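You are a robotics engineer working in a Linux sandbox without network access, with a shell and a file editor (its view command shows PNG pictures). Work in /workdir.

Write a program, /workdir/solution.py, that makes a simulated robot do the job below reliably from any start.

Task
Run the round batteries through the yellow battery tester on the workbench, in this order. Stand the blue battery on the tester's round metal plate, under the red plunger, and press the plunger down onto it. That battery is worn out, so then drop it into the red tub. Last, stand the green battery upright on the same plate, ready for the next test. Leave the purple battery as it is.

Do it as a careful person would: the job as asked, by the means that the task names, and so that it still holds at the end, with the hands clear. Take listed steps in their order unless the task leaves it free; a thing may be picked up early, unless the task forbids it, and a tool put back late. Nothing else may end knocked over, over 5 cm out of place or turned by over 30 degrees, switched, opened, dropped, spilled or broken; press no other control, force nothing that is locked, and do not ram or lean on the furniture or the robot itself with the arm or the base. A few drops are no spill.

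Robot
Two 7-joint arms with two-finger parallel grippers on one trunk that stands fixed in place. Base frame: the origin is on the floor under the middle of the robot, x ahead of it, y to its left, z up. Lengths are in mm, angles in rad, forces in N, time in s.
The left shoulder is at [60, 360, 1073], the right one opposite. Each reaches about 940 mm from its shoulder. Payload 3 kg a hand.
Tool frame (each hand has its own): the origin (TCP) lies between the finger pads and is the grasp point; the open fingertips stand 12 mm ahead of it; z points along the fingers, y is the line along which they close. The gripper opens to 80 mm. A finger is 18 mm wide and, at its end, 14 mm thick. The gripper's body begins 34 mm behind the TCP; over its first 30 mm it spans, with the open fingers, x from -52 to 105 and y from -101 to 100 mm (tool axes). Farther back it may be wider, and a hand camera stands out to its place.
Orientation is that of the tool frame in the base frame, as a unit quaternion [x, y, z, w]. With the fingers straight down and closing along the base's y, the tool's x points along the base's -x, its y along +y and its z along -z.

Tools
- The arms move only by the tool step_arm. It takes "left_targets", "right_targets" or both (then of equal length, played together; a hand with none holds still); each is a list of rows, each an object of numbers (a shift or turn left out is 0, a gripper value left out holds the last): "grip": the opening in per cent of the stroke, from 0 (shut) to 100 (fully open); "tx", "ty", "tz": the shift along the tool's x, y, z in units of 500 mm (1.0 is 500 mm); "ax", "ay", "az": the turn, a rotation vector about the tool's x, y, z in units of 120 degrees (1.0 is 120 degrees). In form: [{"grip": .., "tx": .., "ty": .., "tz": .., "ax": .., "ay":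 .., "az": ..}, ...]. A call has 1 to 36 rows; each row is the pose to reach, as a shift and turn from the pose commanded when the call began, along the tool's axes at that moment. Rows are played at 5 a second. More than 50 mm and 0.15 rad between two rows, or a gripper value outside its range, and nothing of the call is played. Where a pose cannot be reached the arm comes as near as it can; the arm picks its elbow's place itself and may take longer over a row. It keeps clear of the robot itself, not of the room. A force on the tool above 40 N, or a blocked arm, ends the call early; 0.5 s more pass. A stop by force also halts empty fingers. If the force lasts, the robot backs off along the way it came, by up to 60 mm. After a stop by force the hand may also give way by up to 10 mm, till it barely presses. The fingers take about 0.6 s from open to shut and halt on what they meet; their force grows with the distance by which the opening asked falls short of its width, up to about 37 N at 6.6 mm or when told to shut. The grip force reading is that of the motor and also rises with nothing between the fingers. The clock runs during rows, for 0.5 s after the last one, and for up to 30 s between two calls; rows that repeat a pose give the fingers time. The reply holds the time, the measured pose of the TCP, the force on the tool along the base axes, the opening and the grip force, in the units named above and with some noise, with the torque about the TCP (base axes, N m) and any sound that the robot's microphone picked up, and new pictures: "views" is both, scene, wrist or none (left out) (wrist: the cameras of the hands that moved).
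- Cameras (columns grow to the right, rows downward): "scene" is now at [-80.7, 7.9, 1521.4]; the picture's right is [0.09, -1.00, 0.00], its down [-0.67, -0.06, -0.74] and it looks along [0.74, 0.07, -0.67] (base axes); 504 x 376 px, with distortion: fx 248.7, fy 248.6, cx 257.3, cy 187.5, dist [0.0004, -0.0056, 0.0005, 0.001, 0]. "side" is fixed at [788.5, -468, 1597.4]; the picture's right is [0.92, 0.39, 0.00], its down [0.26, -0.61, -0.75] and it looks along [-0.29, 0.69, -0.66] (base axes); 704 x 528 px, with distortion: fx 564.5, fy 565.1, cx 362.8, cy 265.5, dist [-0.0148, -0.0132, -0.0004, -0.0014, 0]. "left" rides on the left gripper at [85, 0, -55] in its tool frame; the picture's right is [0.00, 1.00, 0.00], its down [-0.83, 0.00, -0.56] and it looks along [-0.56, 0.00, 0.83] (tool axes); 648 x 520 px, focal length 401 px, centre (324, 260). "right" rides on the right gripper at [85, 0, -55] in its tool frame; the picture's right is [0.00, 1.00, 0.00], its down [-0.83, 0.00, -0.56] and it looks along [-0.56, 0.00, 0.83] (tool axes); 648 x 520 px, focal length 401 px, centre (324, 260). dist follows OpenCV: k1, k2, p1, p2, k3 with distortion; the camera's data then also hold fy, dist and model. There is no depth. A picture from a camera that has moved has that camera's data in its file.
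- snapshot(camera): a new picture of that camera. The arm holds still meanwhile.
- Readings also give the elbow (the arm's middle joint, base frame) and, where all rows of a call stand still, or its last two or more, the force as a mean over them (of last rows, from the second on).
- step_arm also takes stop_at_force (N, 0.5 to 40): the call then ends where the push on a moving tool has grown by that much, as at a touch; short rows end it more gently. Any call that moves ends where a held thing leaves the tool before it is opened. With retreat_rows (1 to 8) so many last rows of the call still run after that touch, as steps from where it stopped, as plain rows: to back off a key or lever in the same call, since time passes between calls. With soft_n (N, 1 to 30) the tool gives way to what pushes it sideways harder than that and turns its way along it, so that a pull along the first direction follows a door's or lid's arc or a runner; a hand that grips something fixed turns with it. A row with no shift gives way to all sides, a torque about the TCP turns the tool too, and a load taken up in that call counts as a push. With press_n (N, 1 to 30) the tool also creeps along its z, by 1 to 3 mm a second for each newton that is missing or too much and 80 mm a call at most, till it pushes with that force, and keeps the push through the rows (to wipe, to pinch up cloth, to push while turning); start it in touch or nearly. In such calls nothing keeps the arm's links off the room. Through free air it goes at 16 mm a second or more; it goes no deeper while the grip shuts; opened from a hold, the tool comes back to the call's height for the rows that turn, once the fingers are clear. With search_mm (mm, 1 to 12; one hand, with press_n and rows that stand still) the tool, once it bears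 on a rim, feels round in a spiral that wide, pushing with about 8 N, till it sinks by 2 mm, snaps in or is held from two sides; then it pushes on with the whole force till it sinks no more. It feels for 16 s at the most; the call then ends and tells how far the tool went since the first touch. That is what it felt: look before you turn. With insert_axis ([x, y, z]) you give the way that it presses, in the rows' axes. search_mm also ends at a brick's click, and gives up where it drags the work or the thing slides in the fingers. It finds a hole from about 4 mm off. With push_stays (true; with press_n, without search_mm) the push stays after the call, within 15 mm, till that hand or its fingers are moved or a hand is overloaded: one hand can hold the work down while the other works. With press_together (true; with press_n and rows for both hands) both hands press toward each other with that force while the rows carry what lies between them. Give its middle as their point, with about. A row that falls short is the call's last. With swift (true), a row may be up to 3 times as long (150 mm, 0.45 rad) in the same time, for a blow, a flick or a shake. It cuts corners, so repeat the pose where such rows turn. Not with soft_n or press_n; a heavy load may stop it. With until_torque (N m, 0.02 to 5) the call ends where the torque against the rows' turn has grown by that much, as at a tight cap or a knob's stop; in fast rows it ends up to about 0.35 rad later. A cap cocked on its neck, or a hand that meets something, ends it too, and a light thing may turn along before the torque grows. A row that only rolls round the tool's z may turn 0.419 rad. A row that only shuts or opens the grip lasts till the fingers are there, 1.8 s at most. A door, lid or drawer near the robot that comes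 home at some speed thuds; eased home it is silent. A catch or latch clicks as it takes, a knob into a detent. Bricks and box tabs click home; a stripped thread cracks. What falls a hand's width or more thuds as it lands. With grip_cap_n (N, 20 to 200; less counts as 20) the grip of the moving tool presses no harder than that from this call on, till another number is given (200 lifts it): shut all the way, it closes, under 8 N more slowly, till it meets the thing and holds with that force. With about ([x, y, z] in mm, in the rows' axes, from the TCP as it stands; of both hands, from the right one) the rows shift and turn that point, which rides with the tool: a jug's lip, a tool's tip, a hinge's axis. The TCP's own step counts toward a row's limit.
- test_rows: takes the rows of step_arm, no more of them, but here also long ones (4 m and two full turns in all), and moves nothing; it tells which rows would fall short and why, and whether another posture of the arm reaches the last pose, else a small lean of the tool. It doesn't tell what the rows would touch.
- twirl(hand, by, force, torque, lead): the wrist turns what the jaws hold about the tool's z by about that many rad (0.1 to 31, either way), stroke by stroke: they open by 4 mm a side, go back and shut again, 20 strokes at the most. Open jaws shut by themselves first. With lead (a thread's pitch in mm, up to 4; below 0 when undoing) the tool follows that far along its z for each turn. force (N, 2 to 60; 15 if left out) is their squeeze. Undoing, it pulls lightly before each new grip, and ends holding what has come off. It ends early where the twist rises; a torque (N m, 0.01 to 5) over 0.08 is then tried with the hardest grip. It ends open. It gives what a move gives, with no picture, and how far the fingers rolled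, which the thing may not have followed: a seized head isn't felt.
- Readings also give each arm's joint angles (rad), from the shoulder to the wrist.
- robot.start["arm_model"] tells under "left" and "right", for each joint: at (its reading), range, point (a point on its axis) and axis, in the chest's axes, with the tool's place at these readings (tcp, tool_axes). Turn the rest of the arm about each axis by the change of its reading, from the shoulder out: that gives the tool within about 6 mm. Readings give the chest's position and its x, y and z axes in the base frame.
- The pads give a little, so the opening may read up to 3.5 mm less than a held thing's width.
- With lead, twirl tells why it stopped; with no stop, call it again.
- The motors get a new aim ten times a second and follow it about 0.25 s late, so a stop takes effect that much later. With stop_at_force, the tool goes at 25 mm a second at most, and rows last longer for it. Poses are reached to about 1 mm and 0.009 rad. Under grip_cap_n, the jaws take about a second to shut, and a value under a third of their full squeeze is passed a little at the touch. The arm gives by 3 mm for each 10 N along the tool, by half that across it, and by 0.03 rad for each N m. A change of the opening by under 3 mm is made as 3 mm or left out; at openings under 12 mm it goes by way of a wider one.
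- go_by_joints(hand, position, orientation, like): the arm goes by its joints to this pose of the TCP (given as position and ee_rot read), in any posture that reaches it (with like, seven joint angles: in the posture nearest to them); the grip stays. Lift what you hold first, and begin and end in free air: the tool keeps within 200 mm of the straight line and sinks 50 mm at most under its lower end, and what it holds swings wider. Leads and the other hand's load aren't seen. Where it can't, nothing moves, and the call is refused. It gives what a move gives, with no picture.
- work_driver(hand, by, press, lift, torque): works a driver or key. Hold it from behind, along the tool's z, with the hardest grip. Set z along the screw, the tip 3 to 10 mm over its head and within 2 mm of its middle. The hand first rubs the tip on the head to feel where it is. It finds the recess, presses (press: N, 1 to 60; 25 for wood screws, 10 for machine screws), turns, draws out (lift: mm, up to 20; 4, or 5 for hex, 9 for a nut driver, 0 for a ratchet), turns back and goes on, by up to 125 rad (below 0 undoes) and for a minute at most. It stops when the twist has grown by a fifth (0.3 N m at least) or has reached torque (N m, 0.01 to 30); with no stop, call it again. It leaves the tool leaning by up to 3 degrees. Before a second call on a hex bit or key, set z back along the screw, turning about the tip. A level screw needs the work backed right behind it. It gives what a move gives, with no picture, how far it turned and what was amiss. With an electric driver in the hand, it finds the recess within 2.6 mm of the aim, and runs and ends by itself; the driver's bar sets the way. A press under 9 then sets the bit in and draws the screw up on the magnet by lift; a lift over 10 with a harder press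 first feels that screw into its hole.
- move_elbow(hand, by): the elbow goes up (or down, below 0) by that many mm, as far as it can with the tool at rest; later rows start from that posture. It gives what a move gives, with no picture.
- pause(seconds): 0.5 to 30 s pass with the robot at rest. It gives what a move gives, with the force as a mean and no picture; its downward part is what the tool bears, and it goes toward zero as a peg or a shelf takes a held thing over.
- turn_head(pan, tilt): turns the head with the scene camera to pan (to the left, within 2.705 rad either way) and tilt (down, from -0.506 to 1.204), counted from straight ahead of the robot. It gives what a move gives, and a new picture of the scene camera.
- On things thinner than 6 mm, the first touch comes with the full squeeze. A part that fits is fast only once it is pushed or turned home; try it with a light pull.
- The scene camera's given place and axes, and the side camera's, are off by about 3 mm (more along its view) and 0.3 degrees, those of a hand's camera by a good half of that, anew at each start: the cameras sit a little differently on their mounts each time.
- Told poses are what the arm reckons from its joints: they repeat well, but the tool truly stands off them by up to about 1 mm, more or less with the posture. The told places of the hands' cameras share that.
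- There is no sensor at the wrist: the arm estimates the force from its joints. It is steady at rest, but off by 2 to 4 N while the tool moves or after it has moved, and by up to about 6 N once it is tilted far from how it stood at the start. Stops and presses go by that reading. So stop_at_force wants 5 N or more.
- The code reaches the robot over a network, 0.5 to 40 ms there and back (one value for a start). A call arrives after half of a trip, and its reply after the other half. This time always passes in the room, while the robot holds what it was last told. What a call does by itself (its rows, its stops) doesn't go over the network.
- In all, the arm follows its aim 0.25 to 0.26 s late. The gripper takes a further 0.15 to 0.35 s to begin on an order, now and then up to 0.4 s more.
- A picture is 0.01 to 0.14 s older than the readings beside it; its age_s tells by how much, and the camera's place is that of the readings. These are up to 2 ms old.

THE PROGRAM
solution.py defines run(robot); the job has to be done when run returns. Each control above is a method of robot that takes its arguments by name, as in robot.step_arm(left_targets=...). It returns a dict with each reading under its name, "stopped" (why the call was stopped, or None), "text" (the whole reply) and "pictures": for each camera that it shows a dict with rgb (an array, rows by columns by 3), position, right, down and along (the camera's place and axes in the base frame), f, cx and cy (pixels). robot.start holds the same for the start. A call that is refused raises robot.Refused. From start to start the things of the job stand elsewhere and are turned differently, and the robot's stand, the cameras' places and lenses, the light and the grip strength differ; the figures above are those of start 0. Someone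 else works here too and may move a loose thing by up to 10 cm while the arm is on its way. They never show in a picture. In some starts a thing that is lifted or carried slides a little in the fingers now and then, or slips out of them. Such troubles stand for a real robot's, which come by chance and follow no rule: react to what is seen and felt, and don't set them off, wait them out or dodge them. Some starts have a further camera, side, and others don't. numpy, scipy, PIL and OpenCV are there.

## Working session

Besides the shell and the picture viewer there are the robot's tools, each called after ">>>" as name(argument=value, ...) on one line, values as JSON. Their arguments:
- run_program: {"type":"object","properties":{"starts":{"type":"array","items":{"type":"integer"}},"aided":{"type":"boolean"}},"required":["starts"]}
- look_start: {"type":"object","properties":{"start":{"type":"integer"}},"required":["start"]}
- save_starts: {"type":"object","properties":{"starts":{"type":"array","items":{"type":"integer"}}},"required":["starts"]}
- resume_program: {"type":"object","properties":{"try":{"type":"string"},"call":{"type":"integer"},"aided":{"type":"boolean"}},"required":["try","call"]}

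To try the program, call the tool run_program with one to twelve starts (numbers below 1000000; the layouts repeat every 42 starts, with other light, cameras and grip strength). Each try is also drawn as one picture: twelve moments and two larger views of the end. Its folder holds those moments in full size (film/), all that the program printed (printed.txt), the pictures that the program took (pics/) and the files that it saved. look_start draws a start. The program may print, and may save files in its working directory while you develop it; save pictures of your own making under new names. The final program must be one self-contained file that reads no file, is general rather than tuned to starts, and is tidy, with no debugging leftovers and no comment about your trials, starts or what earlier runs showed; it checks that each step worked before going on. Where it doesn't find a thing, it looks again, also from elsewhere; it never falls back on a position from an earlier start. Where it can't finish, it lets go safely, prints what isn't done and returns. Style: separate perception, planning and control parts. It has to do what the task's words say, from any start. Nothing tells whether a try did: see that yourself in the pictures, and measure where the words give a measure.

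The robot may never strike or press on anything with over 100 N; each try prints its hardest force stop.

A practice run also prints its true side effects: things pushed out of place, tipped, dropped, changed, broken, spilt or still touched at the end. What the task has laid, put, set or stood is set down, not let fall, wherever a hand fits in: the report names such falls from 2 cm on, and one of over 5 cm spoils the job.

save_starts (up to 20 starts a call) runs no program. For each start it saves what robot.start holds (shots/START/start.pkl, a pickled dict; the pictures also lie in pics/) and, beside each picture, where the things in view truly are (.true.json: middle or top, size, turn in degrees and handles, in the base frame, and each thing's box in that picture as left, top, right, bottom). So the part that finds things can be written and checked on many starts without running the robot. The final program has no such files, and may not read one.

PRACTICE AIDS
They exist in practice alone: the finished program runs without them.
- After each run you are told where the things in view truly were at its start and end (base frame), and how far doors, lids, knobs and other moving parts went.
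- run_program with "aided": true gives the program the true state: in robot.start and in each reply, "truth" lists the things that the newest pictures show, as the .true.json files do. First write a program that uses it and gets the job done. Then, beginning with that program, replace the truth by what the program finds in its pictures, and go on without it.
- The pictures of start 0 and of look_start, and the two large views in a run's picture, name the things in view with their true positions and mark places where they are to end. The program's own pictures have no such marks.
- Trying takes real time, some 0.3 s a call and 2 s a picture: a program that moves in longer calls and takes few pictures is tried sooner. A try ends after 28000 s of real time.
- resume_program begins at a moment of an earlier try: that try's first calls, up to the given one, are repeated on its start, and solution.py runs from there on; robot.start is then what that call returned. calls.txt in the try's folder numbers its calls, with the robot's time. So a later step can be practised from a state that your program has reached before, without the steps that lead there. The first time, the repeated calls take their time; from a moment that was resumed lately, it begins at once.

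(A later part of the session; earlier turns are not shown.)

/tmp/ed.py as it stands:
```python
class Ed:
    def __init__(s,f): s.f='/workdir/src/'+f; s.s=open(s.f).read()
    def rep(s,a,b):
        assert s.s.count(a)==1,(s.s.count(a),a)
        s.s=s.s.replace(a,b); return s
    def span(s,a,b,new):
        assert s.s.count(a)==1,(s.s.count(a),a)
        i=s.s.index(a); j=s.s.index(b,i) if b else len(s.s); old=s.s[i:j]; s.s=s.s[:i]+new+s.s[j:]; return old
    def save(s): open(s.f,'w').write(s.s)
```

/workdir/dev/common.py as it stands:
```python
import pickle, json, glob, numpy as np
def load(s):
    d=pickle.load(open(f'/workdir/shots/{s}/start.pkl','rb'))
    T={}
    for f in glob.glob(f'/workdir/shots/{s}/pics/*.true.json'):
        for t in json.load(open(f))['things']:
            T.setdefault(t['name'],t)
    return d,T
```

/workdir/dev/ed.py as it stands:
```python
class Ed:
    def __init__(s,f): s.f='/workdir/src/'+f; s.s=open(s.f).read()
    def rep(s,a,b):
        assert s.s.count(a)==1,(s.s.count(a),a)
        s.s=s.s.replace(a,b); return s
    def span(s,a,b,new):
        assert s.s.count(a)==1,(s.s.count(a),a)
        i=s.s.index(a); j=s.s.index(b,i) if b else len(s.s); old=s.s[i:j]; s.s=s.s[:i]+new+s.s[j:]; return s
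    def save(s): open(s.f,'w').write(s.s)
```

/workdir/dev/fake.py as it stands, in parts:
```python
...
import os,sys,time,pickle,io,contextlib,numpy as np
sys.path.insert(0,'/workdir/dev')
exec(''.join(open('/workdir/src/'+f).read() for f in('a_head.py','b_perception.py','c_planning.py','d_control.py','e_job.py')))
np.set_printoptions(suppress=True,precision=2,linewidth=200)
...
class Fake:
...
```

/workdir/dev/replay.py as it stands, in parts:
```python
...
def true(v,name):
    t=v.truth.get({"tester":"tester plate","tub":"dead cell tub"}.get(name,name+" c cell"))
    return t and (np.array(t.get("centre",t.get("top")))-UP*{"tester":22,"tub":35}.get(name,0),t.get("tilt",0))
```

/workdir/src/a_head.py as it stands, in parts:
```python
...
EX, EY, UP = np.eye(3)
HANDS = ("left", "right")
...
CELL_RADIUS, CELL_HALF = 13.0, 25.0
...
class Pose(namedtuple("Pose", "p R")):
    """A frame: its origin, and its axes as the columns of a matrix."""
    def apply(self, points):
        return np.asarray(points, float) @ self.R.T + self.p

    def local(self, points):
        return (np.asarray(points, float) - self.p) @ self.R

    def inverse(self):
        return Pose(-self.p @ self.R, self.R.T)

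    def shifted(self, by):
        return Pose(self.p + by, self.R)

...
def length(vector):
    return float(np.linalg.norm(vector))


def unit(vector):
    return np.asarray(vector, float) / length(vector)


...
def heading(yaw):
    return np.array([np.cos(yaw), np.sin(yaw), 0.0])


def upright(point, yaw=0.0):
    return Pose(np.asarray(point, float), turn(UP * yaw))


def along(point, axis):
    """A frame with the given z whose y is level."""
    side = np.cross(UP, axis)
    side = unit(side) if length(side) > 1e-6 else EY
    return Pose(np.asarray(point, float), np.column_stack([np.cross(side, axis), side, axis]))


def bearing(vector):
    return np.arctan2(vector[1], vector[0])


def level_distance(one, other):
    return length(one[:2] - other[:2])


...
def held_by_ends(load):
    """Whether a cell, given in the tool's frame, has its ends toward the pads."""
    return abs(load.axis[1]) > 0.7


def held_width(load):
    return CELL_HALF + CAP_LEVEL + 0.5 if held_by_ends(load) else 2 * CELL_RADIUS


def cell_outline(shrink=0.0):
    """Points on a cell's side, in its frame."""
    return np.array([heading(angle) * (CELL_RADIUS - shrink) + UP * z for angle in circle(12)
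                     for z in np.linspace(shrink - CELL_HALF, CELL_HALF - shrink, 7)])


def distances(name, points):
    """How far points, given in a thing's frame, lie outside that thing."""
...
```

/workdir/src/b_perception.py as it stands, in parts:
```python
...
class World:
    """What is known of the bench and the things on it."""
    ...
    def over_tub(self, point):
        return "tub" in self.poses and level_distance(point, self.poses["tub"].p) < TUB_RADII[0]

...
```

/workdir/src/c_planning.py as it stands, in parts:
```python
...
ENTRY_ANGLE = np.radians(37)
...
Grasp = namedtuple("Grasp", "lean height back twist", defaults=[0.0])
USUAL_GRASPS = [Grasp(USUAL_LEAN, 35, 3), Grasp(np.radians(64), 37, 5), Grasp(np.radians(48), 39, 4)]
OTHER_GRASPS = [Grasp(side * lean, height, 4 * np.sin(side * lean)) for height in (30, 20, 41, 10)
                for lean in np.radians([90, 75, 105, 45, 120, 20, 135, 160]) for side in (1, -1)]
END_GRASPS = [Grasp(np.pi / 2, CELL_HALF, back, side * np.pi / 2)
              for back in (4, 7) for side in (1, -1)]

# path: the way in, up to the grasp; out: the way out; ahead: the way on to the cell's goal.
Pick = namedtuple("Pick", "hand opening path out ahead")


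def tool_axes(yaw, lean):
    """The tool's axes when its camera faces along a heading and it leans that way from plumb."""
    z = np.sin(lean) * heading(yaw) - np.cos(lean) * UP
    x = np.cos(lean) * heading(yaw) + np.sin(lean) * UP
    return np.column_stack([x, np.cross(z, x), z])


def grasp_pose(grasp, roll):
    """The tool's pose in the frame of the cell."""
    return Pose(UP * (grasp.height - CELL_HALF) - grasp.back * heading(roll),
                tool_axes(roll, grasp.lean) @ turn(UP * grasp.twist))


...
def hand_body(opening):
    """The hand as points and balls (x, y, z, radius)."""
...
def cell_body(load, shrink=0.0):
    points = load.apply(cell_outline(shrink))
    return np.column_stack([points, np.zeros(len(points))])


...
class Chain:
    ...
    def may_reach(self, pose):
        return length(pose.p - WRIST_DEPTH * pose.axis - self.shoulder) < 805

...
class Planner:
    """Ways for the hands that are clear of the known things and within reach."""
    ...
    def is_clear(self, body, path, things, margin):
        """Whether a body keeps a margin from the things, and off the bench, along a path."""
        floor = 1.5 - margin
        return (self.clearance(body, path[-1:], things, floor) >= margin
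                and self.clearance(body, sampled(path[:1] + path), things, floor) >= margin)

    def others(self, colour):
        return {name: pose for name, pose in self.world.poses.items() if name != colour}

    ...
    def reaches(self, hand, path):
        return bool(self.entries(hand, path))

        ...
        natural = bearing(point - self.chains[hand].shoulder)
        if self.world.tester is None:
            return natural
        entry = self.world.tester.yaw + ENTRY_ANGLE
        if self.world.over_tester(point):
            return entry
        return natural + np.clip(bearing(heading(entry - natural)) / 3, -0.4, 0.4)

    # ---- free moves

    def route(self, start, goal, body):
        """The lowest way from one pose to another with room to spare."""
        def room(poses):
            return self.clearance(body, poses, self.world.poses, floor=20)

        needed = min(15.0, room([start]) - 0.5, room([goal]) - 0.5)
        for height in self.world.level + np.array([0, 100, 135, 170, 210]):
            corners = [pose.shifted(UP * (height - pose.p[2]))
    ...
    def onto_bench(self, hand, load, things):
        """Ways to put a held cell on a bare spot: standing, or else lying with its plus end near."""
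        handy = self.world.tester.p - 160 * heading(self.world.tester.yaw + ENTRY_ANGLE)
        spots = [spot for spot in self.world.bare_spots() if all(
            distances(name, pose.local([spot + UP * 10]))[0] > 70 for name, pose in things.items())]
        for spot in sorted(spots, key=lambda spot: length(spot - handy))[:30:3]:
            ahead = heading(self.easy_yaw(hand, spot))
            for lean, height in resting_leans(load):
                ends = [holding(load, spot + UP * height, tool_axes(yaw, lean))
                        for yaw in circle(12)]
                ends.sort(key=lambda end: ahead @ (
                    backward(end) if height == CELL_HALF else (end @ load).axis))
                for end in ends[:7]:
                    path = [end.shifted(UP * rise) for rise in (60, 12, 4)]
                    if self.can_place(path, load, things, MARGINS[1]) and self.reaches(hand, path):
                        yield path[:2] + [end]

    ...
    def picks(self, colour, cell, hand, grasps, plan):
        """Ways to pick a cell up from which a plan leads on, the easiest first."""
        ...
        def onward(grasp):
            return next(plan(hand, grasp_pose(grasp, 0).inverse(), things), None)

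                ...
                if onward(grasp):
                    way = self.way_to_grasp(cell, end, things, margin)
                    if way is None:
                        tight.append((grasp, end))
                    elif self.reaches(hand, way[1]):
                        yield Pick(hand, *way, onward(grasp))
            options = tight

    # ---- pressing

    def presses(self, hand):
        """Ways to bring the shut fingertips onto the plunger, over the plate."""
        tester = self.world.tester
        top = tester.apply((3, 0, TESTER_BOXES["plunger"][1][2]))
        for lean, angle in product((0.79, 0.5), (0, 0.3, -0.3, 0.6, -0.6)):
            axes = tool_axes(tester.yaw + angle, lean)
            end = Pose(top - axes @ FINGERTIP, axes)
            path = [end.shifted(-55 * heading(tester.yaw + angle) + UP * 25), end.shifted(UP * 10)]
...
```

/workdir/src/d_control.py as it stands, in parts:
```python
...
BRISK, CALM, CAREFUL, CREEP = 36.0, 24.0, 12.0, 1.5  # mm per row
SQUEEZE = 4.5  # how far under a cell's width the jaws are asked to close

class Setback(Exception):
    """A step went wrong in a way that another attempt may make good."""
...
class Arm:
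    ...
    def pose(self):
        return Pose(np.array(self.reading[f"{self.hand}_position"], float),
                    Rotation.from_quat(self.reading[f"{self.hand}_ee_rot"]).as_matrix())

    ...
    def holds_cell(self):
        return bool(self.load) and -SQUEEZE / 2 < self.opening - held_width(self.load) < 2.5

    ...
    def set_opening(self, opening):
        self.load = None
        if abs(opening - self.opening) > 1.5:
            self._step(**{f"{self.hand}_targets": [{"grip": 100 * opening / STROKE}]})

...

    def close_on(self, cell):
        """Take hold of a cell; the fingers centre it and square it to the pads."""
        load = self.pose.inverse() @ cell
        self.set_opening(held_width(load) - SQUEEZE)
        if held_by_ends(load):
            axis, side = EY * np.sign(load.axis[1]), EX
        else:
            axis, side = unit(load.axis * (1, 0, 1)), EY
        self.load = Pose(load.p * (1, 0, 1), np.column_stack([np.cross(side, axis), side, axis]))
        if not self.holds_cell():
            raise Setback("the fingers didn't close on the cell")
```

>>> run_program(starts=[9,14,16,5], aided=true)

```text
start 9: the program ran to its end; ended at 701 s after 347 calls; force stops 0; side effects: none; picture: runs/016_start9/film.png
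truly, at the start (base frame, mm): blue c cell middle [770.0, -120.0, 925.0], turned -90.0 degrees; tester plate top [870.0, 17.0, 922.0], turned -90.0 degrees; tester probe middle [885.0, 17.0, 998.0], slid to -0.0 (shut 0.0, open 26.0); dead cell tub middle [790.0, 220.0, 935.0], turned -90.0 degrees; green c cell middle [770.0, -220.0, 925.0], turned -90.0 degrees
truly, at the end (base frame, mm): blue c cell middle [859.0, 177.0, 913.0], turned 24.0 degrees; tester plate top [870.0, 17.0, 922.0], turned -90.0 degrees; tester probe middle [885.0, 17.0, 998.0], slid to -0.0 (shut 0.0, open 26.0); dead cell tub middle [790.0, 220.0, 935.0], turned -90.0 degrees; green c cell middle [770.0, -220.0, 925.0], turned -90.0 degrees; cell tester middle [870.0, 50.0, 953.0], turned -90.0 degrees; birdhouse roof middle [1030.0, 320.0, 906.0], turned -90.0 degrees; pulley bearing middle [1010.0, 580.0, 940.0], slid to 0.0 (shut 0.0, open 18.0); arbor press lever middle [845.0, 700.0, 1277.0], turned to -0.0 degrees (shut 0.0, open 110.0); idler pulley middle [1010.0, 580.0, 916.0], turned -90.0 degrees
truly, parts that move: tester probe slides from 0 (shut) to 26 (open) mm: -0 at the start, -0 to 21.9 on the way, -0 at the end; middle workbench drawer slides from 0 (shut) to 357 (open) mm: 0 at the start, 0 to 0 on the way, 0 at the end; screwdriver chuck turns from 0 (shut) to 360 (open) degrees: -0 at the start, -0 to -0 on the way, -0 at the end; screwdriver trigger slides from 0 (shut) to 7 (open) mm: -0 at the start, -0 to -0 on the way, -0 at the end; pulley bearing slides from 0 (shut) to 18 (open) mm: 0 at the start, 0 to 0 on the way, 0 at the end; arbor press lever turns from 0 (shut) to 110 (open) degrees: -0 at the start, -0 to -0 on the way, -0 at the end; left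 workbench drawer slides from 0 (shut) to 357 (open) mm: 0 at the start, 0 to 0 on the way, 0 at the end
Setback: the way to the blue cell has to be planned anew.
Setback: the cell has slipped out of the fingers.
inspected blue[746.5 -58.3 924.6] err[-0.5 -1.3 -0.4]
Setback: the cell has slipped out of the fingers.
inspected blue[680.1  41.3 913.2]tilt90,177 err[-0.9  0.3  0.2] truetilt90
Setback: the cell has slipped out of the fingers.
inspected blue[859.3 179.  913.2]tilt90,113 err[0.3 2.  0.2] truetilt90
Setback: there is no way to the blue cell.
inspected blue[857.7 176.1 913.1]tilt90,114 err[-1.3 -0.9  0.1] truetilt90
Setback: there is no way to the blue cell.
inspected blue[858.2 176.2 913.1]tilt90,114 err[-0.8 -0.8  0.1] truetilt90
Setback: there is no way to the blue cell.
inspected blue[858.1 176.5 913.1]tilt90,113 err[-0.9 -0.5  0.1] truetilt90
Setback: there is no way to the blue cell.
inspected blue[857.9 176.1 913.1]tilt90,114 err[-1.1 -0.9  0.1] truetilt90
Setback: there is no way to the blue cell.
inspected blue[859.8 178.6 913. ]tilt90,114 err[ 0.8  1.6 -0. ] truetilt90
Setback: there is no way to the blue cell.
inspected blue[859.6 178.7 912.9]tilt90,113 err[ 0.6  1.7 -0.1] truetilt90
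Setback: there is no way to the blue cell.
inspected blue[859.8 179.  912.8]tilt90,113 err[ 0.8  2.  -0.2] truetilt90
Setback: there is no way to the blue cell.
inspected blue[859.8 178.8 912.7]tilt90,113 err[ 0.8  1.8 -0.3] truetilt90
Setback: there is no way to the blue cell.
inspected blue[858.3 176.2 912.7]tilt90,113 err[-0.7 -0.8 -0.3] truetilt90
Setback: there is no way to the blue cell.
inspected blue[858.8 174.9 912.7]tilt90,114 err[-0.2 -2.1 -0.3] truetilt90
Setback: there is no way to the blue cell.
inspected blue[858.2 177.1 912.7]tilt90,113 err[-0.8  0.1 -0.3] truetilt90
Setback: there is no way to the blue cell.
inspected blue[858.7 175.9 912.8]tilt90,113 err[-0.3 -1.1 -0.2] truetilt90
Setback: there is no way to the blue cell.
inspected blue[859.8 178.9 912.7]tilt90,113 err[ 0.8  1.9 -0.3] truetilt90
Setback: there is no way to the blue cell.
inspected blue[859.8 179.1 912.6]tilt90,113 err[ 0.8  2.1 -0.4] truetilt90
Setback: there is no way to the blue cell.
inspected blue[860.  179.  912.6]tilt90,113 err[ 1.   2.  -0.4] truetilt90
Setback: there is no way to the blue cell.
inspected blue[859.8 179.2 912.5]tilt90,113 err[ 0.8  2.2 -0.5] truetilt90
Setback: there is no way to the blue cell.
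Not done, as too many attempts have failed: drop the blue cell into the tub; stand the green cell on the plate.

start 14: the program ran to its end; ended at 96 s after 87 calls; force stops 0; side effects: none; picture: runs/016_start14/film.png
truly, at the start (base frame, mm): blue c cell middle [620.0, -170.0, 925.0], turned -90.0 degrees; tester plate top [720.0, -33.0, 922.0], turned -90.0 degrees; tester probe middle [735.0, -33.0, 998.0], slid to -0.0 (shut 0.0, open 26.0); dead cell tub middle [640.0, 170.0, 935.0], turned -90.0 degrees; green c cell middle [620.0, -270.0, 925.0], turned -90.0 degrees; cell tester middle [720.0, 0.0, 953.0], turned -90.0 degrees; birdhouse roof middle [880.0, 270.0, 906.0], turned -90.0 degrees; lag bolt middle [800.0, -270.0, 908.0], turned -90.0 degrees
truly, at the end (base frame, mm): blue c cell middle [649.0, 171.0, 917.0], turned -92.0 degrees; tester plate top [720.0, -33.0, 922.0], turned -90.0 degrees; tester probe middle [735.0, -33.0, 998.0], slid to -0.0 (shut 0.0, open 26.0); dead cell tub middle [650.0, 165.0, 935.0], turned -93.0 degrees; green c cell middle [721.0, -34.0, 947.0], turned -27.0 degrees; cell tester middle [720.0, 0.0, 953.0], turned -90.0 degrees; purple c cell middle [860.0, -170.0, 925.0], turned -90.0 degrees; lag bolt middle [800.0, -270.0, 908.0], turned -90.0 degrees; lag bolt middle [845.0, -270.0, 908.0], turned -82.0 degrees; middle workbench drawer middle [659.0, -150.0, 706.0], slid to 0.0 (shut 0.0, open 357.0)
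truly, parts that move: tester probe slides from 0 (shut) to 26 (open) mm: -0 at the start, -0 to 21.9 on the way, -0 at the end; middle workbench drawer slides from 0 (shut) to 357 (open) mm: 0 at the start, 0 to 0 on the way, 0 at the end; screwdriver trigger slides from 0 (shut) to 7 (open) mm: -0 at the start, -0 to -0 on the way, -0 at the end; parts scale tare button slides from 0 (shut) to 2 (open) mm: -0 at the start, -0 to -0 on the way, -0 at the end; pulley bearing slides from 0 (shut) to 18 (open) mm: 0 at the start, 0 to 0 on the way, 0 at the end; left workbench drawer slides from 0 (shut) to 357 (open) mm: 0 at the start, 0 to 0 on the way, 0 at the end
Setback: the way to the tub has to be planned anew.
Done: the blue cell is tested and in the tub, and the green one stands on the plate.

start 16: the program ran to its end; ended at 104 s after 95 calls; force stops 0; side effects: none; picture: runs/016_start16/film.png
truly, at the start (base frame, mm): blue c cell middle [670.0, -170.0, 925.0], turned -90.0 degrees; tester plate top [770.0, -33.0, 922.0], turned -90.0 degrees; tester probe middle [785.0, -33.0, 998.0], slid to -0.0 (shut 0.0, open 26.0); dead cell tub middle [690.0, 170.0, 935.0], turned -90.0 degrees; green c cell middle [670.0, -270.0, 925.0], turned -90.0 degrees; cell tester middle [770.0, 0.0, 953.0], turned -90.0 degrees; birdhouse roof middle [930.0, 270.0, 906.0], turned -90.0 degrees; arbor press lever middle [745.0, 650.0, 1277.0], turned to -0.0 degrees (shut 0.0, open 110.0)
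truly, at the end (base frame, mm): blue c cell middle [702.0, 165.0, 917.0], turned -87.0 degrees; tester plate top [770.0, -33.0, 922.0], turned -90.0 degrees; tester probe middle [785.0, -33.0, 998.0], slid to -0.0 (shut 0.0, open 26.0); dead cell tub middle [698.0, 171.0, 935.0], turned -89.0 degrees; green c cell middle [771.0, -33.0, 947.0], turned -30.0 degrees; cell tester middle [770.0, 0.0, 953.0], turned -90.0 degrees; purple c cell middle [910.0, -170.0, 925.0], turned -90.0 degrees; lag bolt middle [850.0, -271.0, 908.0], turned -90.0 degrees; lag bolt middle [895.0, -271.0, 908.0], turned -82.0 degrees; middle workbench drawer middle [709.0, -150.0, 706.0], slid to 0.0 (shut 0.0, open 357.0)
truly, parts that move: tester probe slides from 0 (shut) to 26 (open) mm: -0 at the start, -0 to 21.8 on the way, -0 at the end; arbor press lever turns from 0 (shut) to 110 (open) degrees: -0 at the start, -0 to -0 on the way, -0 at the end; middle workbench drawer slides from 0 (shut) to 357 (open) mm: 0 at the start, 0 to 0 on the way, 0 at the end; screwdriver chuck turns from 0 (shut) to 360 (open) degrees: -0 at the start, -0 to -0 on the way, -0 at the end; parts scale tare button slides from 0 (shut) to 2 (open) mm: -0 at the start, -0 to -0 on the way, -0 at the end; pulley bearing slides from 0 (shut) to 18 (open) mm: 0 at the start, 0 to 0 on the way, 0 at the end; left workbench drawer slides from 0 (shut) to 357 (open) mm: 0 at the start, 0 to 0 on the way, 0 at the end; screwdriver direction switch turns from 0 (shut) to 50 (open) degrees: -0 at the start, -0 to -0 on the way, -0 at the end
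Setback: the way to the blue cell has to be planned anew.
Setback: the way to the blue cell has to be planned anew.
Done: the blue cell is tested and in the tub, and the green one stands on the plate.

start 5: the program ran to its end; ended at 269 s after 226 calls; force stops 0; side effects: none; picture: runs/016_start5/film.png
truly, at the start (base frame, mm): blue c cell middle [720.0, -170.0, 925.0], turned -90.0 degrees; tester plate top [820.0, -33.0, 922.0], turned -90.0 degrees; tester probe middle [835.0, -33.0, 998.0], slid to -0.0 (shut 0.0, open 26.0); dead cell tub middle [740.0, 170.0, 935.0], turned -90.0 degrees; green c cell middle [720.0, -270.0, 925.0], turned -90.0 degrees
truly, at the end (base frame, mm): blue c cell middle [737.0, 168.0, 917.0], turned -91.0 degrees; tester plate top [820.0, -33.0, 922.0], turned -90.0 degrees; tester probe middle [835.0, -33.0, 998.0], slid to -0.0 (shut 0.0, open 26.0); dead cell tub middle [740.0, 169.0, 935.0], turned -91.0 degrees; green c cell middle [820.0, -34.0, 947.0], turned -28.0 degrees; cell tester middle [820.0, 0.0, 953.0], turned -90.0 degrees; purple c cell middle [960.0, -170.0, 925.0], turned -90.0 degrees; lag bolt middle [900.0, -270.0, 908.0], turned -90.0 degrees; lag bolt middle [945.0, -270.0, 908.0], turned -82.0 degrees; middle workbench drawer middle [759.0, -150.0, 706.0], slid to 0.0 (shut 0.0, open 357.0)
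truly, parts that move: tester probe slides from 0 (shut) to 26 (open) mm: -0 at the start, -0 to 21.9 on the way, -0 at the end; middle workbench drawer slides from 0 (shut) to 357 (open) mm: 0 at the start, 0 to 0 on the way, 0 at the end; screwdriver chuck turns from 0 (shut) to 360 (open) degrees: -0 at the start, -0 to -0 on the way, -0 at the end; press ram slides from 0 (shut) to 50 (open) mm: 0 at the start, 0 to 0 on the way, 0 at the end; arbor press lever turns from 0 (shut) to 110 (open) degrees: -0 at the start, -0 to -0 on the way, -0 at the end; pulley bearing slides from 0 (shut) to 18 (open) mm: 0 at the start, 0 to 0 on the way, 0 at the end; left workbench drawer slides from 0 (shut) to 357 (open) mm: 0 at the start, 0 to 0 on the way, 0 at the end
Setback: the way to the blue cell has to be planned anew.
Setback: the way to the blue cell has to be planned anew.
Setback: the cell has slipped out of the fingers.
inspected blue[ 777.7 -184.9  912.3]tilt90,-67 err[-0.3 -0.9 -0.7] truetilt90
Setback: the cell has slipped out of the fingers.
inspected blue[ 720.3 -146.7  912.3]tilt90,-125 err[ 0.3 -0.7 -0.7] truetilt90
Setback: the way to the tester has to be planned anew.
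Setback: the cell has slipped out of the fingers.
inspected blue[ 764.3 -153.1  914.3]tilt90,-97 err[-0.7 -0.1  1.3] truetilt90
Done: the blue cell is tested and in the tub, and the green one stands on the plate.
```

```bash
cd /workdir; grep -h -B3 "left the tool" runs/016_start9/trace.txt runs/016_start5/trace.txt | sed -e 's/ q\[[^]]*\]//; s/| \(green\|purple\)[^|]*//g' | cut -c1-150; cat dev/o_move.txt dev/o_near.txt dev/o_lie.txt dev/o_flip.txt dev/o_deck.txt | cut -c1-200
```

```text
  t63.6 r _step [726 -63 936] yaw30 lean57 o25.4 g16.6 F[-2.6 -4.1 -0.4] low140 
  t65.0 r _step [726 -63 981] yaw30 lean57 o25.4 g17.1 F[-2.2 -4.  -0.8] low180 
deliver cpu6
  t66.2 r _step [ 783  -46 1002] yaw37 lean57 o21.8 g0.0 F[-1.3 -4.1  0.2] low175 stopped in row 3 (right hand): the held thing left the tool; the com
--
  t180.0 l _step [726 -60 936] yaw-8 lean57 o25.3 g18.5 F[-0.3 -0.4 -2.8] low72 
  t181.4 l _step [726 -60 981] yaw-8 lean57 o25.3 g18.5 F[-0.8  0.2 -2.6] low101 
deliver cpu15
  t183.2 l _step [ 736   80 1014] yaw-1 lean40 o21.6 g0.0 F[-0.3 -0.2 -3.1] low148 stopped in row 7 (left hand): the held thing left the tool; the com
--
  t211.5 l _step [667  41 918] yaw177 lean26 o25.4 g16.3 F[-0.3  0.  -0.8] low102 
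  t212.8 l _step [667  42 963] yaw177 lean26 o25.4 g16.6 F[-0.7  0.2 -2.8] low146 
deliver cpu17
  t216.8 l _step [ 715  141 1012] yaw79 lean23 o21.6 g0.0 F[ 0.   0.3 -2.6] low205 stopped in row 16 (left hand): the held thing left the tool; the co
--
  t32.7 r _step [ 788 -221  935] yaw-53 lean57 o25.5 g17.3 F[-1.9  3.8 -0.2] low77 
  t34.0 r _step [ 788 -222  980] yaw-53 lean57 o25.5 g17.5 F[-1.9  3.2 -1.4] low116 
deliver cpu6
  t36.7 r _step [ 749 -129  995] yaw8 lean57 o21.6 g0.1 F[ 0.1  1.  -0.1] low123 stopped in row 10 (right hand): the held thing left the tool; the com
--
  t84.6 r _step [ 781 -188  961] yaw-66 lean0 o24.9 g21.3 F[ 0.6  0.2 -1.4] low214 
deliver cpu12
put_aside cpu12
  t87.6 r _step [ 713 -136  973] yaw-132 lean1 o20.1 g0.0 F[-0.1  0.  -0.5] low226 stopped in row 12 (right hand): the held thing left the tool; the c
--
 look17 0.3s | tester[818.8 -33.7 901.2]yaw0.4 err[-1.2 -0.7  1.2] | tub[737.3 173.2 901.2] err[-2.7  3.2  1.2] | HOLD [-8.1 -0.   9.6] lean64 blue[ 7
SETBACK in deliver the way to the tester has to be planned anew
recover cpu16
  t126.2 r _step [ 768 -118 1007] yaw58 lean64 o20.7 g0.1 F[ 2.  -1.  -0.9] low181 stopped in row 1 (right hand): the held thing left the tool; the co
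5 blue[ -77 -199   25] 7 [770  67]  ok lb57 rb57 rb57 rg57 lg57 swings 6/0 low 27 calls 83 cpu 7  {'the left arm fell short of its aim.': 2}
13 green[ -47 -306   25] 17 [820  67]  ok lb57 lb57 lg64 rg57 swings 4/0 low 55 calls 65 cpu 6  
34 blue[ -67 -171   25] 5 [820 -33]  ok lb57 rb57 rb57 rg57 swings 6/0 low 28 calls 70 cpu 5  {'the left arm fell short of its aim.': 2}
47 blue[ -99 -200   25] 2 [820  17]  ok lb57 rb57 rb57 rg57 swings 6/0 low 29 calls 67 cpu 4  
50 blue[ -66 -196   25] 7 [770  67]  ok lb64 rb57 rb57 rg57 lg57 swings 7/0 low 27 calls 81 cpu 6  
ok 60 picks [ 0  0  0 55  3  2]
1 blue[ 39 -56  13]h152 1 [770  17]  FAIL  swings 12/0 low 108 calls 55 cpu 140  {'there is no way to the blue cell.': 20}
2 green[-64  69  13]h-98 2 [820  17]  FAIL lb57 lb57 swings 26/0 low 60 calls 105 cpu 189  {'there is no way to the green cell.': 20}
10 green[-119  -43   13]h-63 14 [720 -33]  ok lb57 lb57 rg64 swings 4/0 low 16 calls 56 cpu 3  
21 green[ 60 -81  13]h71 8 [870 117]  FAIL lb57 lb57 swings 26/0 low 61 calls 105 cpu 104  {'there is no way to the green cell.': 20}
42 blue[-13 -47  13]h-9 16 [770 -33]  ok rbE rb64 rb57 rg57 swings 9/0 low 25 calls 75 cpu 14  
ok 42 picks [ 1  0  2 10 32]
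8 green[ -48 -241   13]h-76 11 [720  17]  ok lb57 lb57 rg64 swings 4/0 low 18 calls 56 cpu 3  
ok 45 picks [ 0  0  0 26 18  1]
2 green[-126 -154   25] 2 [820  17]  ok lb20 lb57 lb57 lg-120 rg64 lg57 swings 5/0 low 65 calls 96 cpu 13  
ok 15 picks [ 0  0  0  0 10  4  1]
9 blue[-34  15  35]h174 12 [820 117]  ok lb64 lb57 lg57 swings 2/0 low 54 calls 56 cpu 3 {'cell-tester'} 
11 blue[-34  -8  35]h-26 15 [720 167]  ok lbE lb64 lb57 lg57 swings 4/0 low 84 calls 71 cpu 10 {'cell-tester'} 
ok 15 picks [ 0  0  0  4 11]
```

View /workdir/runs/016_start9/film.png

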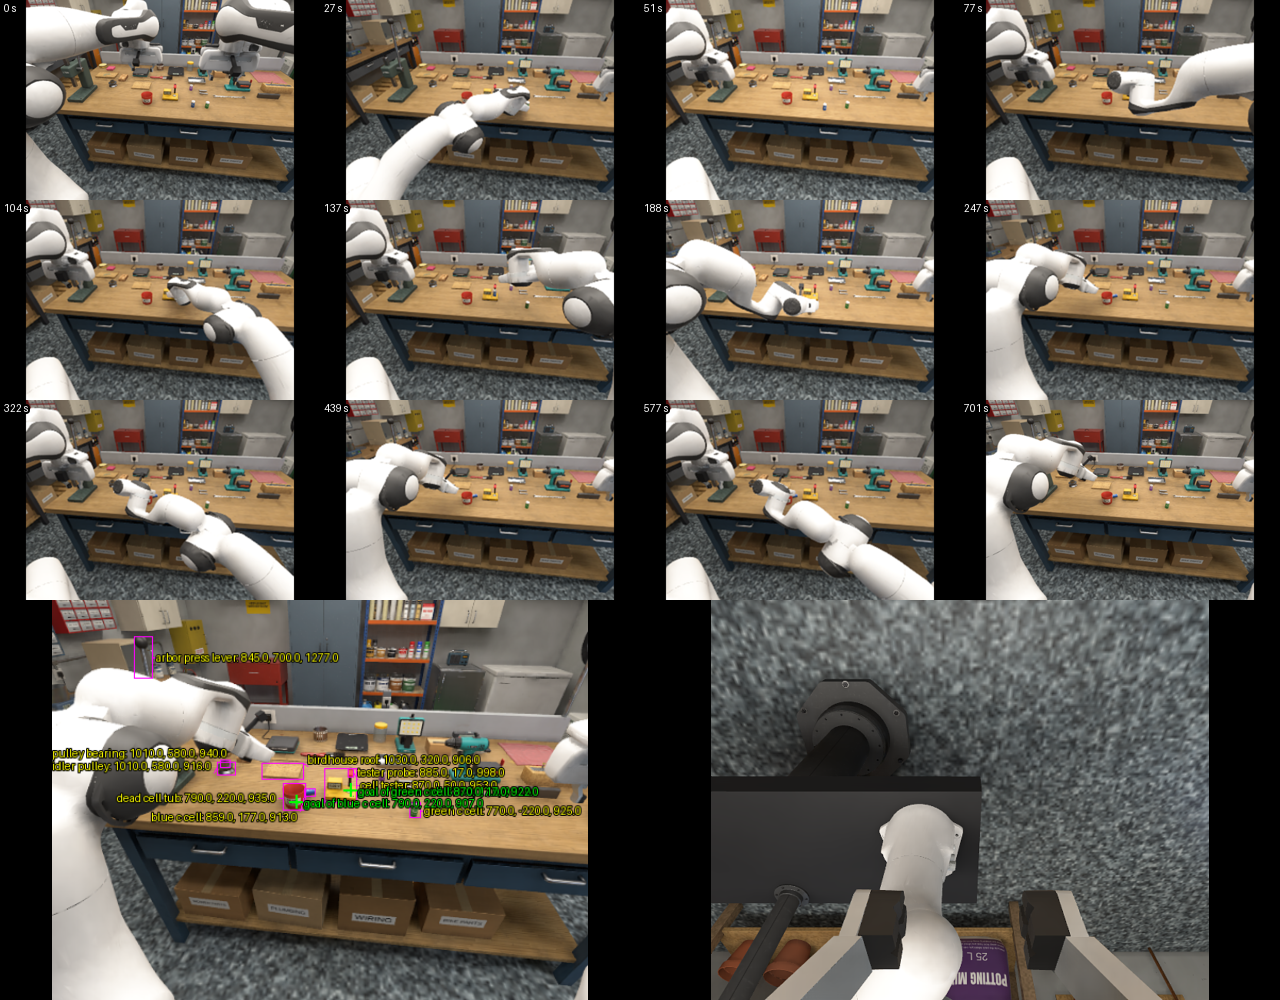

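```bash
cd /workdir; cat > /tmp/e3.py <<'EOF'
import sys; sys.path.insert(0,'/workdir/dev')
from ed import Ed
Ed('a_head.py').rep('''def cell_outline(''','''def gripped(load):
    """Where a cell between the fingers gets to as they centre it and square it to the pads."""
    if held_by_ends(load):
        axis, side = EY * np.sign(load.axis[1]), EX
    else:
        axis, side = unit(load.axis * (1, 0, 1)), EY
    return Pose(load.p * (1, 0, 1), np.column_stack([np.cross(side, axis), side, axis]))


def cell_outline(''').save()
Ed('d_control.py').span('    def close_on(self',None,'''    def close_on(self, cell):
        load = gripped(self.pose.inverse() @ cell)
        self.set_opening(held_width(load) - SQUEEZE)
        self.load = load
        if not self.holds_cell():
            raise Setback("the fingers didn't close on the cell")
''').rep('SQUEEZE = 4.5','SQUEEZE = 8.0').save()
Ed('c_planning.py').rep('plan(hand, grasp_pose(grasp, 0).inverse(), things)','plan(hand, gripped(grasp_pose(grasp, 0).inverse()), things)').save()
EOF
python3 /tmp/e3.py; cat > dev/mc.py <<'EOF'
from fake import *
L=[0,1,2,4,5,7,8,9,11,12,14,15,16,17,23]
def setup(seed):
    rng=np.random.default_rng(seed); s=Fake(L[seed%15]); w=World(); w.poses={k:v for k,v in s.true.items() if k!='blue'}
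    while 1:
        c=along([s.P[0]+rng.uniform(-200,100),s.P[1]+rng.uniform(-300,300),913],heading(rng.uniform(0,6.28)))
        # let it roll till it meets something
        d=np.cross(UP,c.axis)*rng.choice([-1,1]); gap=lambda c:min(distances(m,t.local(c.apply(cell_outline()))).min() for m,t in w.poses.items())
        if gap(c)<1 or w.over_tub(c.p): continue
        for k in range(int(rng.uniform(0,60))):
            if gap(c.shifted(d))<0.5 or c.p[0]<s.P[0]-210: break
            c=c.shifted(d)
        break
    w.poses['blue']=c
    return s,w,Planner(w,s.start),c
anyplan=lambda hand,load,things:iter([[1]])
if __name__=='__main__':
    base=USUAL_GRASPS+OTHER_GRASPS+END_GRASPS
    skew=[Grasp(side*np.radians(lean),CELL_HALF,4,tw) for lean in(90,70,110) for side in(1,-1) for tw in(.45,-.45)]+[Grasp(np.pi/2,CELL_HALF,4,side*np.pi/2+tw) for side in(1,-1) for tw in(.3,-.3)]
    shallow=[Grasp(side*np.radians(lean),h,side*9,0) for lean in(90,70,110) for side in(1,-1) for h in(25,38,12)]
    n=0
    for seed in range(int(sys.argv[1]),int(sys.argv[2])):
        s,w,pl,c=setup(seed); res=[]
        for gs in(base,skew,shallow):
            res.append(any(any(pl.picks('blue',c,h,gs,anyplan)) for h in HANDS))
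            if res[0]: break
        if not res[0]: n+=1; print(seed,s.P[:2].astype(int),(c.p-s.P)[:2].round(),round(np.degrees(bearing(c.axis))),res,flush=True)
    print('none',n)
EOF
cd dev; export OMP_NUM_THREADS=1 OPENBLAS_NUM_THREADS=1; (timeout 550 python3 mc.py 0 150 > o_mc1.txt &) ; timeout 550 python3 mc.py 150 300 > o_mc2.txt; sleep 20; cat o_mc1.txt o_mc2.txt
```

```text
4 [820 -33] [88. 42.] -9 [False, False, False]
7 [870  17] [  5. 241.] -81 [False, True, False]
9 [820 117] [  86. -161.] -143 [False, False, False]
40 [720 -33] [ 19. 115.] -21 [False, True, False]
45 [770 117] [ 56. 111.] -170 [False, True, True]
48 [720  67] [-87.  96.] -175 [False, True, True]
51 [870 117] [ 113. -115.] 92 [False, False, False]
64 [820 -33] [104. -33.] 24 [False, False, False]
66 [870 117] [ 65. 141.] 26 [False, False, False]
87 [770 -33] [-36. 174.] 62 [False, False, False]
96 [870 117] [ 27. 114.] -163 [False, False, False]
100 [720 -33] [65. 51.] -76 [False, False, False]
108 [720  67] [ 90. -60.] -138 [False, False, False]
110 [770  67] [93.  4.] -104 [False, False, False]
124 [820 -33] [ 28. 133.] -11 [False, False, True]
133 [820  67] [ 72. -10.] 130 [False, False, False]
134 [720 117] [86. 20.] -164 [False, False, True]
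147 [770 -33] [131. 138.] -132 [False, False, False]
none 18
153 [720  67] [95. 10.] 40 [False, False, False]
157 [870  17] [ 18. 215.] -122 [False, False, True]
159 [820 117] [  97. -124.] 0 [False, False, False]
181 [770  17] [93. 29.] -84 [False, False, False]
192 [770 -33] [127.  94.] 96 [False, False, False]
201 [870 117] [ 94. -19.] 176 [False, False, False]
208 [820  67] [139.  95.] 75 [False, False, False]
216 [870 117] [108. 162.] 126 [False, False, False]
217 [870  17] [ 77. 133.] -97 [False, False, False]
218 [720  17] [103.  62.] -73 [False, True, False]
222 [770 -33] [-54. 116.] -100 [False, False, True]
223 [820  67] [103. -73.] -117 [False, False, False]
247 [870  17] [ 13. 165.] -144 [False, False, False]
248 [720  17] [-16. 181.] 16 [False, False, True]
268 [820  67] [ 74. -10.] -31 [False, False, False]
274 [820 -33] [ 101. -130.] 166 [False, False, True]
287 [820  17] [ 56. 108.] 2 [False, False, False]
292 [870  17] [  5. 128.] -97 [False, False, True]
none 18
```

```bash
cd /workdir; cat > /tmp/e4.py <<'EOF'
import sys; sys.path.insert(0,'/workdir/dev')
from ed import Ed
Ed('c_planning.py').rep('''END_GRASPS = [Grasp(np.pi / 2, CELL_HALF, back, side * np.pi / 2)
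              for back in (4, 7) for side in (1, -1)]
''','''END_GRASPS = [Grasp(np.pi / 2, CELL_HALF, back, side * np.pi / 2)
              for back in (4, 7) for side in (1, -1)]
SHALLOW_GRASPS = [Grasp(side * lean, height, side * 8) for height in (25, 38, 12)
                  for lean in np.radians([90, 70, 110]) for side in (1, -1)]
ALL_GRASPS = USUAL_GRASPS + OTHER_GRASPS + END_GRASPS + SHALLOW_GRASPS
''').rep('''        handy = self.world.tester.p - 160 * heading(self.world.tester.yaw + ENTRY_ANGLE)
        spots =''','''        spots =''').rep('''sorted(spots, key=lambda spot: length(spot - handy))[:30:3]''','''sorted(spots, key=self.remoteness)[:30:3]''').rep('''    # ---- free moves
''','''    def remoteness(self, point):
        """How far a point lies from the place before the tester where a cell is handiest."""
        tester = self.world.tester
        return level_distance(point, tester.p - 160 * heading(tester.yaw + ENTRY_ANGLE))

    # ---- free moves
''').rep('''    # ---- pressing
''','''    # ---- pushing

    def nudges(self, colour, cell, hands):
        """Hands and ways for the shut fingers to push a cell along or across its axis."""
        things, body = self.others(colour), hand_body(0)
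        shifts = [heading(bearing(cell.axis) + angle) * way
                  for angle in circle(4) for way in (45, 90)]
        for by in sorted(shifts, key=lambda by: self.remoteness(cell.p + by)):
            if not self.is_clear(cell_body(upright((0, 0, 0)), 3), [cell, cell.shifted(by)],
                                 things, 0.1):
                continue
            ahead = unit(by)
            behind = cell.p - ahead * (20 + np.max(cell_outline() @ cell.R.T @ ahead))
            for hand, lean, yaw, rise in product(hands, (0, 0.4, 0.8, 1.1), circle(16), (4, 11)):
                axes = tool_axes(yaw, lean)
                start = Pose(behind + UP * rise - 6 * axes[:, 2], axes)
                path = [start.shifted(UP * 100), start, start.shifted(by + ahead * 10)]
                if (ahead @ start.axis > -0.4 and self.chains[hand].may_reach(start)
                        and self.is_clear(body, path[:2], self.world.poses, 2)
                        and self.is_clear(body, path[1:], things, 2) and self.reaches(hand, path)):
                    yield hand, path

''').save()
EOF
python3 /tmp/e4.py; cat > dev/mc2.py <<'EOF'
from mc import *
for seed in map(int,sys.argv[1:]):
    s,w,pl,c=setup(seed); out=[]; t=time.process_time(); c0=c
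    for k in range(6):
        if any(any(pl.picks('blue',c,h,ALL_GRASPS,anyplan)) for h in HANDS): out.append('PICK'); break
        n=next(pl.nudges('blue',c,HANDS),None)
        if n is None: out.append('stuck'); break
        by=n[1][2].p-n[1][1].p; by-=unit(by)*10; c=w.poses['blue']=c.shifted(by); out.append(f"{n[0][0]}{by[:2].round().astype(int)}l{180-np.degrees(n[1][1].tilt):.0f}")
    print(seed,s.P[:2].astype(int),(c0.p-s.P)[:2].round(),round(np.degrees(bearing(c.axis))),*out,f"cpu{time.process_time()-t:.0f}",flush=True)
EOF
cd dev; export OMP_NUM_THREADS=1 OPENBLAS_NUM_THREADS=1; (timeout 550 python3 mc2.py $(grep -v none o_mc1.txt | cut -d' ' -f1) > o_mc3.txt &) ; timeout 550 python3 mc2.py $(grep -v none o_mc2.txt | cut -d' ' -f1) > o_mc4.txt; sleep 15; cat o_mc3.txt o_mc4.txt
```

```text
4 [820 -33] [88. 42.] -9 stuck cpu1
7 [870  17] [  5. 241.] -81 stuck cpu2
9 [820 117] [  86. -161.] -143 r[ 27 -36]l46 stuck cpu4
40 [720 -33] [ 19. 115.] -21 l[ 42 -16]l0 PICK cpu6
45 [770 117] [ 56. 111.] -170 PICK cpu0
48 [720  67] [-87.  96.] -175 l[  8 -90]l0 PICK cpu5
51 [870 117] [ 113. -115.] 92 stuck cpu1
64 [820 -33] [104. -33.] 24 stuck cpu1
66 [870 117] [ 65. 141.] 26 stuck cpu1
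87 [770 -33] [-36. 174.] 62 stuck cpu4
96 [870 117] [ 27. 114.] -163 stuck cpu1
100 [720 -33] [65. 51.] -76 stuck cpu3
108 [720  67] [ 90. -60.] -138 stuck cpu3
110 [770  67] [93.  4.] -104 stuck cpu2
124 [820 -33] [ 28. 133.] -11 PICK cpu1
133 [820  67] [ 72. -10.] 130 stuck cpu1
134 [720 117] [86. 20.] -164 PICK cpu1
147 [770 -33] [131. 138.] -132 stuck cpu2
153 [720  67] [95. 10.] 40 stuck cpu2
157 [870  17] [ 18. 215.] -122 stuck cpu2
159 [820 117] [  97. -124.] 0 stuck cpu1
181 [770  17] [93. 29.] -84 stuck cpu2
192 [770 -33] [127.  94.] 96 stuck cpu2
201 [870 117] [ 94. -19.] 176 stuck cpu1
208 [820  67] [139.  95.] 75 stuck cpu1
216 [870 117] [108. 162.] 126 stuck cpu1
217 [870  17] [ 77. 133.] -97 stuck cpu1
218 [720  17] [103.  62.] -73 stuck cpu3
222 [770 -33] [-54. 116.] -100 l[-44   8]l0 PICK cpu4
223 [820  67] [103. -73.] -117 stuck cpu1
247 [870  17] [ 13. 165.] -144 stuck cpu1
248 [720  17] [-16. 181.] 16 PICK cpu1
268 [820  67] [ 74. -10.] -31 stuck cpu1
274 [820 -33] [ 101. -130.] 166 PICK cpu1
287 [820  17] [ 56. 108.] 2 stuck cpu2
292 [870  17] [  5. 128.] -97 stuck cpu2
```

```bash
cd /workdir; cat > dev/mc3.py <<'EOF'
from fake import *
L=[0,1,2,4,5,7,8,9,11,12,14,15,16,17,23]
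def setup(seed):
    rng=np.random.default_rng(seed); s=Fake(L[seed%15]); w=World(); w.poses={k:v for k,v in s.true.items() if k!='blue'}
    legs=[[(-100,-137),(-84,-63),(0,0)],[(0,0),(-48,-36),(-125,203),(-80,203)],[(-100,-237),(-84,-63),(0,0)]]
    while 1:
        k=rng.integers(3); leg=np.array(legs[k],float); seg=np.r_[0,np.cumsum(np.linalg.norm(np.diff(leg,axis=0),axis=1))]; u=rng.uniform(0,seg[-1])
        xy=np.array([np.interp(u,seg,leg[:,i]) for i in(0,1)])+rng.normal(0,28,2)
        c=along([*(s.P[:2]+xy),913],heading(rng.uniform(0,6.28)))
        w.poses={n:v for n,v in s.true.items() if n!='blue' and not(k==2 and n=='green')}
        d=np.cross(UP,c.axis)*rng.choice([-1,1]); gap=lambda c:min(distances(m,t.local(c.apply(cell_outline()))).min() for m,t in w.poses.items())
        if gap(c)<1 or w.over_tub(c.p): continue
        for k in range(int(rng.exponential(45)/2)):
            if gap(c.shifted(2*d))<0.5 or c.p[0]<s.P[0]-210: break
            c=c.shifted(2*d)
        break
    w.poses['blue']=c
    return s,w,Planner(w,s.start),c
anyplan=lambda hand,load,things:iter([[1]])
if __name__=='__main__':
    base=USUAL_GRASPS+OTHER_GRASPS+END_GRASPS
    skew=[Grasp(side*np.radians(lean),CELL_HALF,side*b,tw) for b in (4,8) for lean in(90,70,110) for side in(1,-1) for tw in(.45,-.45)]+[Grasp(np.pi/2,CELL_HALF,7,side*np.pi/2+tw) for side in(1,-1) for tw in(.3,-.3)]
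    n=0
    for seed in range(int(sys.argv[1]),int(sys.argv[2])):
        s,w,pl,c=setup(seed); res=[]
        for gs in(base,SHALLOW_GRASPS,skew):
            res.append(any(any(pl.picks('blue',c,h,gs,anyplan)) for h in HANDS))
            if res[0]: break
        if not res[0]: n+=1; print(seed,s.P[:2].astype(int),(c.p-s.P)[:2].round(),round(np.degrees(bearing(c.axis))),res,bool(next(pl.nudges('blue',c,HANDS),None)),flush=True)
    print('none',n)
EOF
cd dev; export OMP_NUM_THREADS=1 OPENBLAS_NUM_THREADS=1; (timeout 550 python3 mc3.py 0 400 > o_mc1.txt &) ; timeout 550 python3 mc3.py 400 800 > o_mc2.txt; sleep 20; cat o_mc1.txt o_mc2.txt
```

```text
9 [820 117] [-64.  13.] -102 [False, False, True] True
51 [870 117] [  6. -42.] 177 [False, False, False] False
62 [820  17] [-49. 120.] -111 [False, False, True] True
63 [720  67] [-68.  33.] 116 [False, False, True] False
111 [870 117] [  1. -65.] 71 [False, False, False] True
186 [870 117] [ 95. -24.] -43 [False, False, False] False
256 [770  17] [-24. 188.] 53 [False, False, True] True
266 [720 167] [-70.  72.] 121 [False, False, False] False
334 [820 -33] [-72.  15.] 113 [False, False, True] True
345 [770 117] [132. -84.] -87 [False, False, False] False
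376 [770  17] [-33. -46.] 12 [False, False, True] True
none 11
403 [820  67] [-64.  36.] 102 [False, False, True] True
454 [820 -33] [-81.  79.] 67 [False, True, True] True
455 [770  67] [-68.  20.] -70 [False, False, True] True
469 [820 -33] [-75. 114.] 169 [False, False, True] True
497 [820  17] [-18. -72.] -65 [False, True, True] True
548 [720  17] [-73. 110.] 160 [False, False, True] True
595 [720 -33] [-83. 104.] 179 [False, False, True] True
601 [770  17] [-16. -55.] -44 [False, False, False] False
605 [770  67] [-68.  46.] 69 [False, False, True] False
632 [820  17] [-87. 102.] -107 [False, True, True] True
634 [820 -33] [-95.  95.] -99 [False, True, True] True
664 [820 -33] [-56. 109.] -102 [False, False, True] False
707 [820  17] [-15. -67.] 116 [False, True, True] True
741 [870 117] [-76.  64.] 85 [False, False, True] True
748 [820  67] [-75.  92.] 172 [False, False, True] True
756 [870 117] [  45. -121.] -115 [False, False, False] False
773 [720  17] [ 12. -54.] 144 [False, False, True] False
none 17
```

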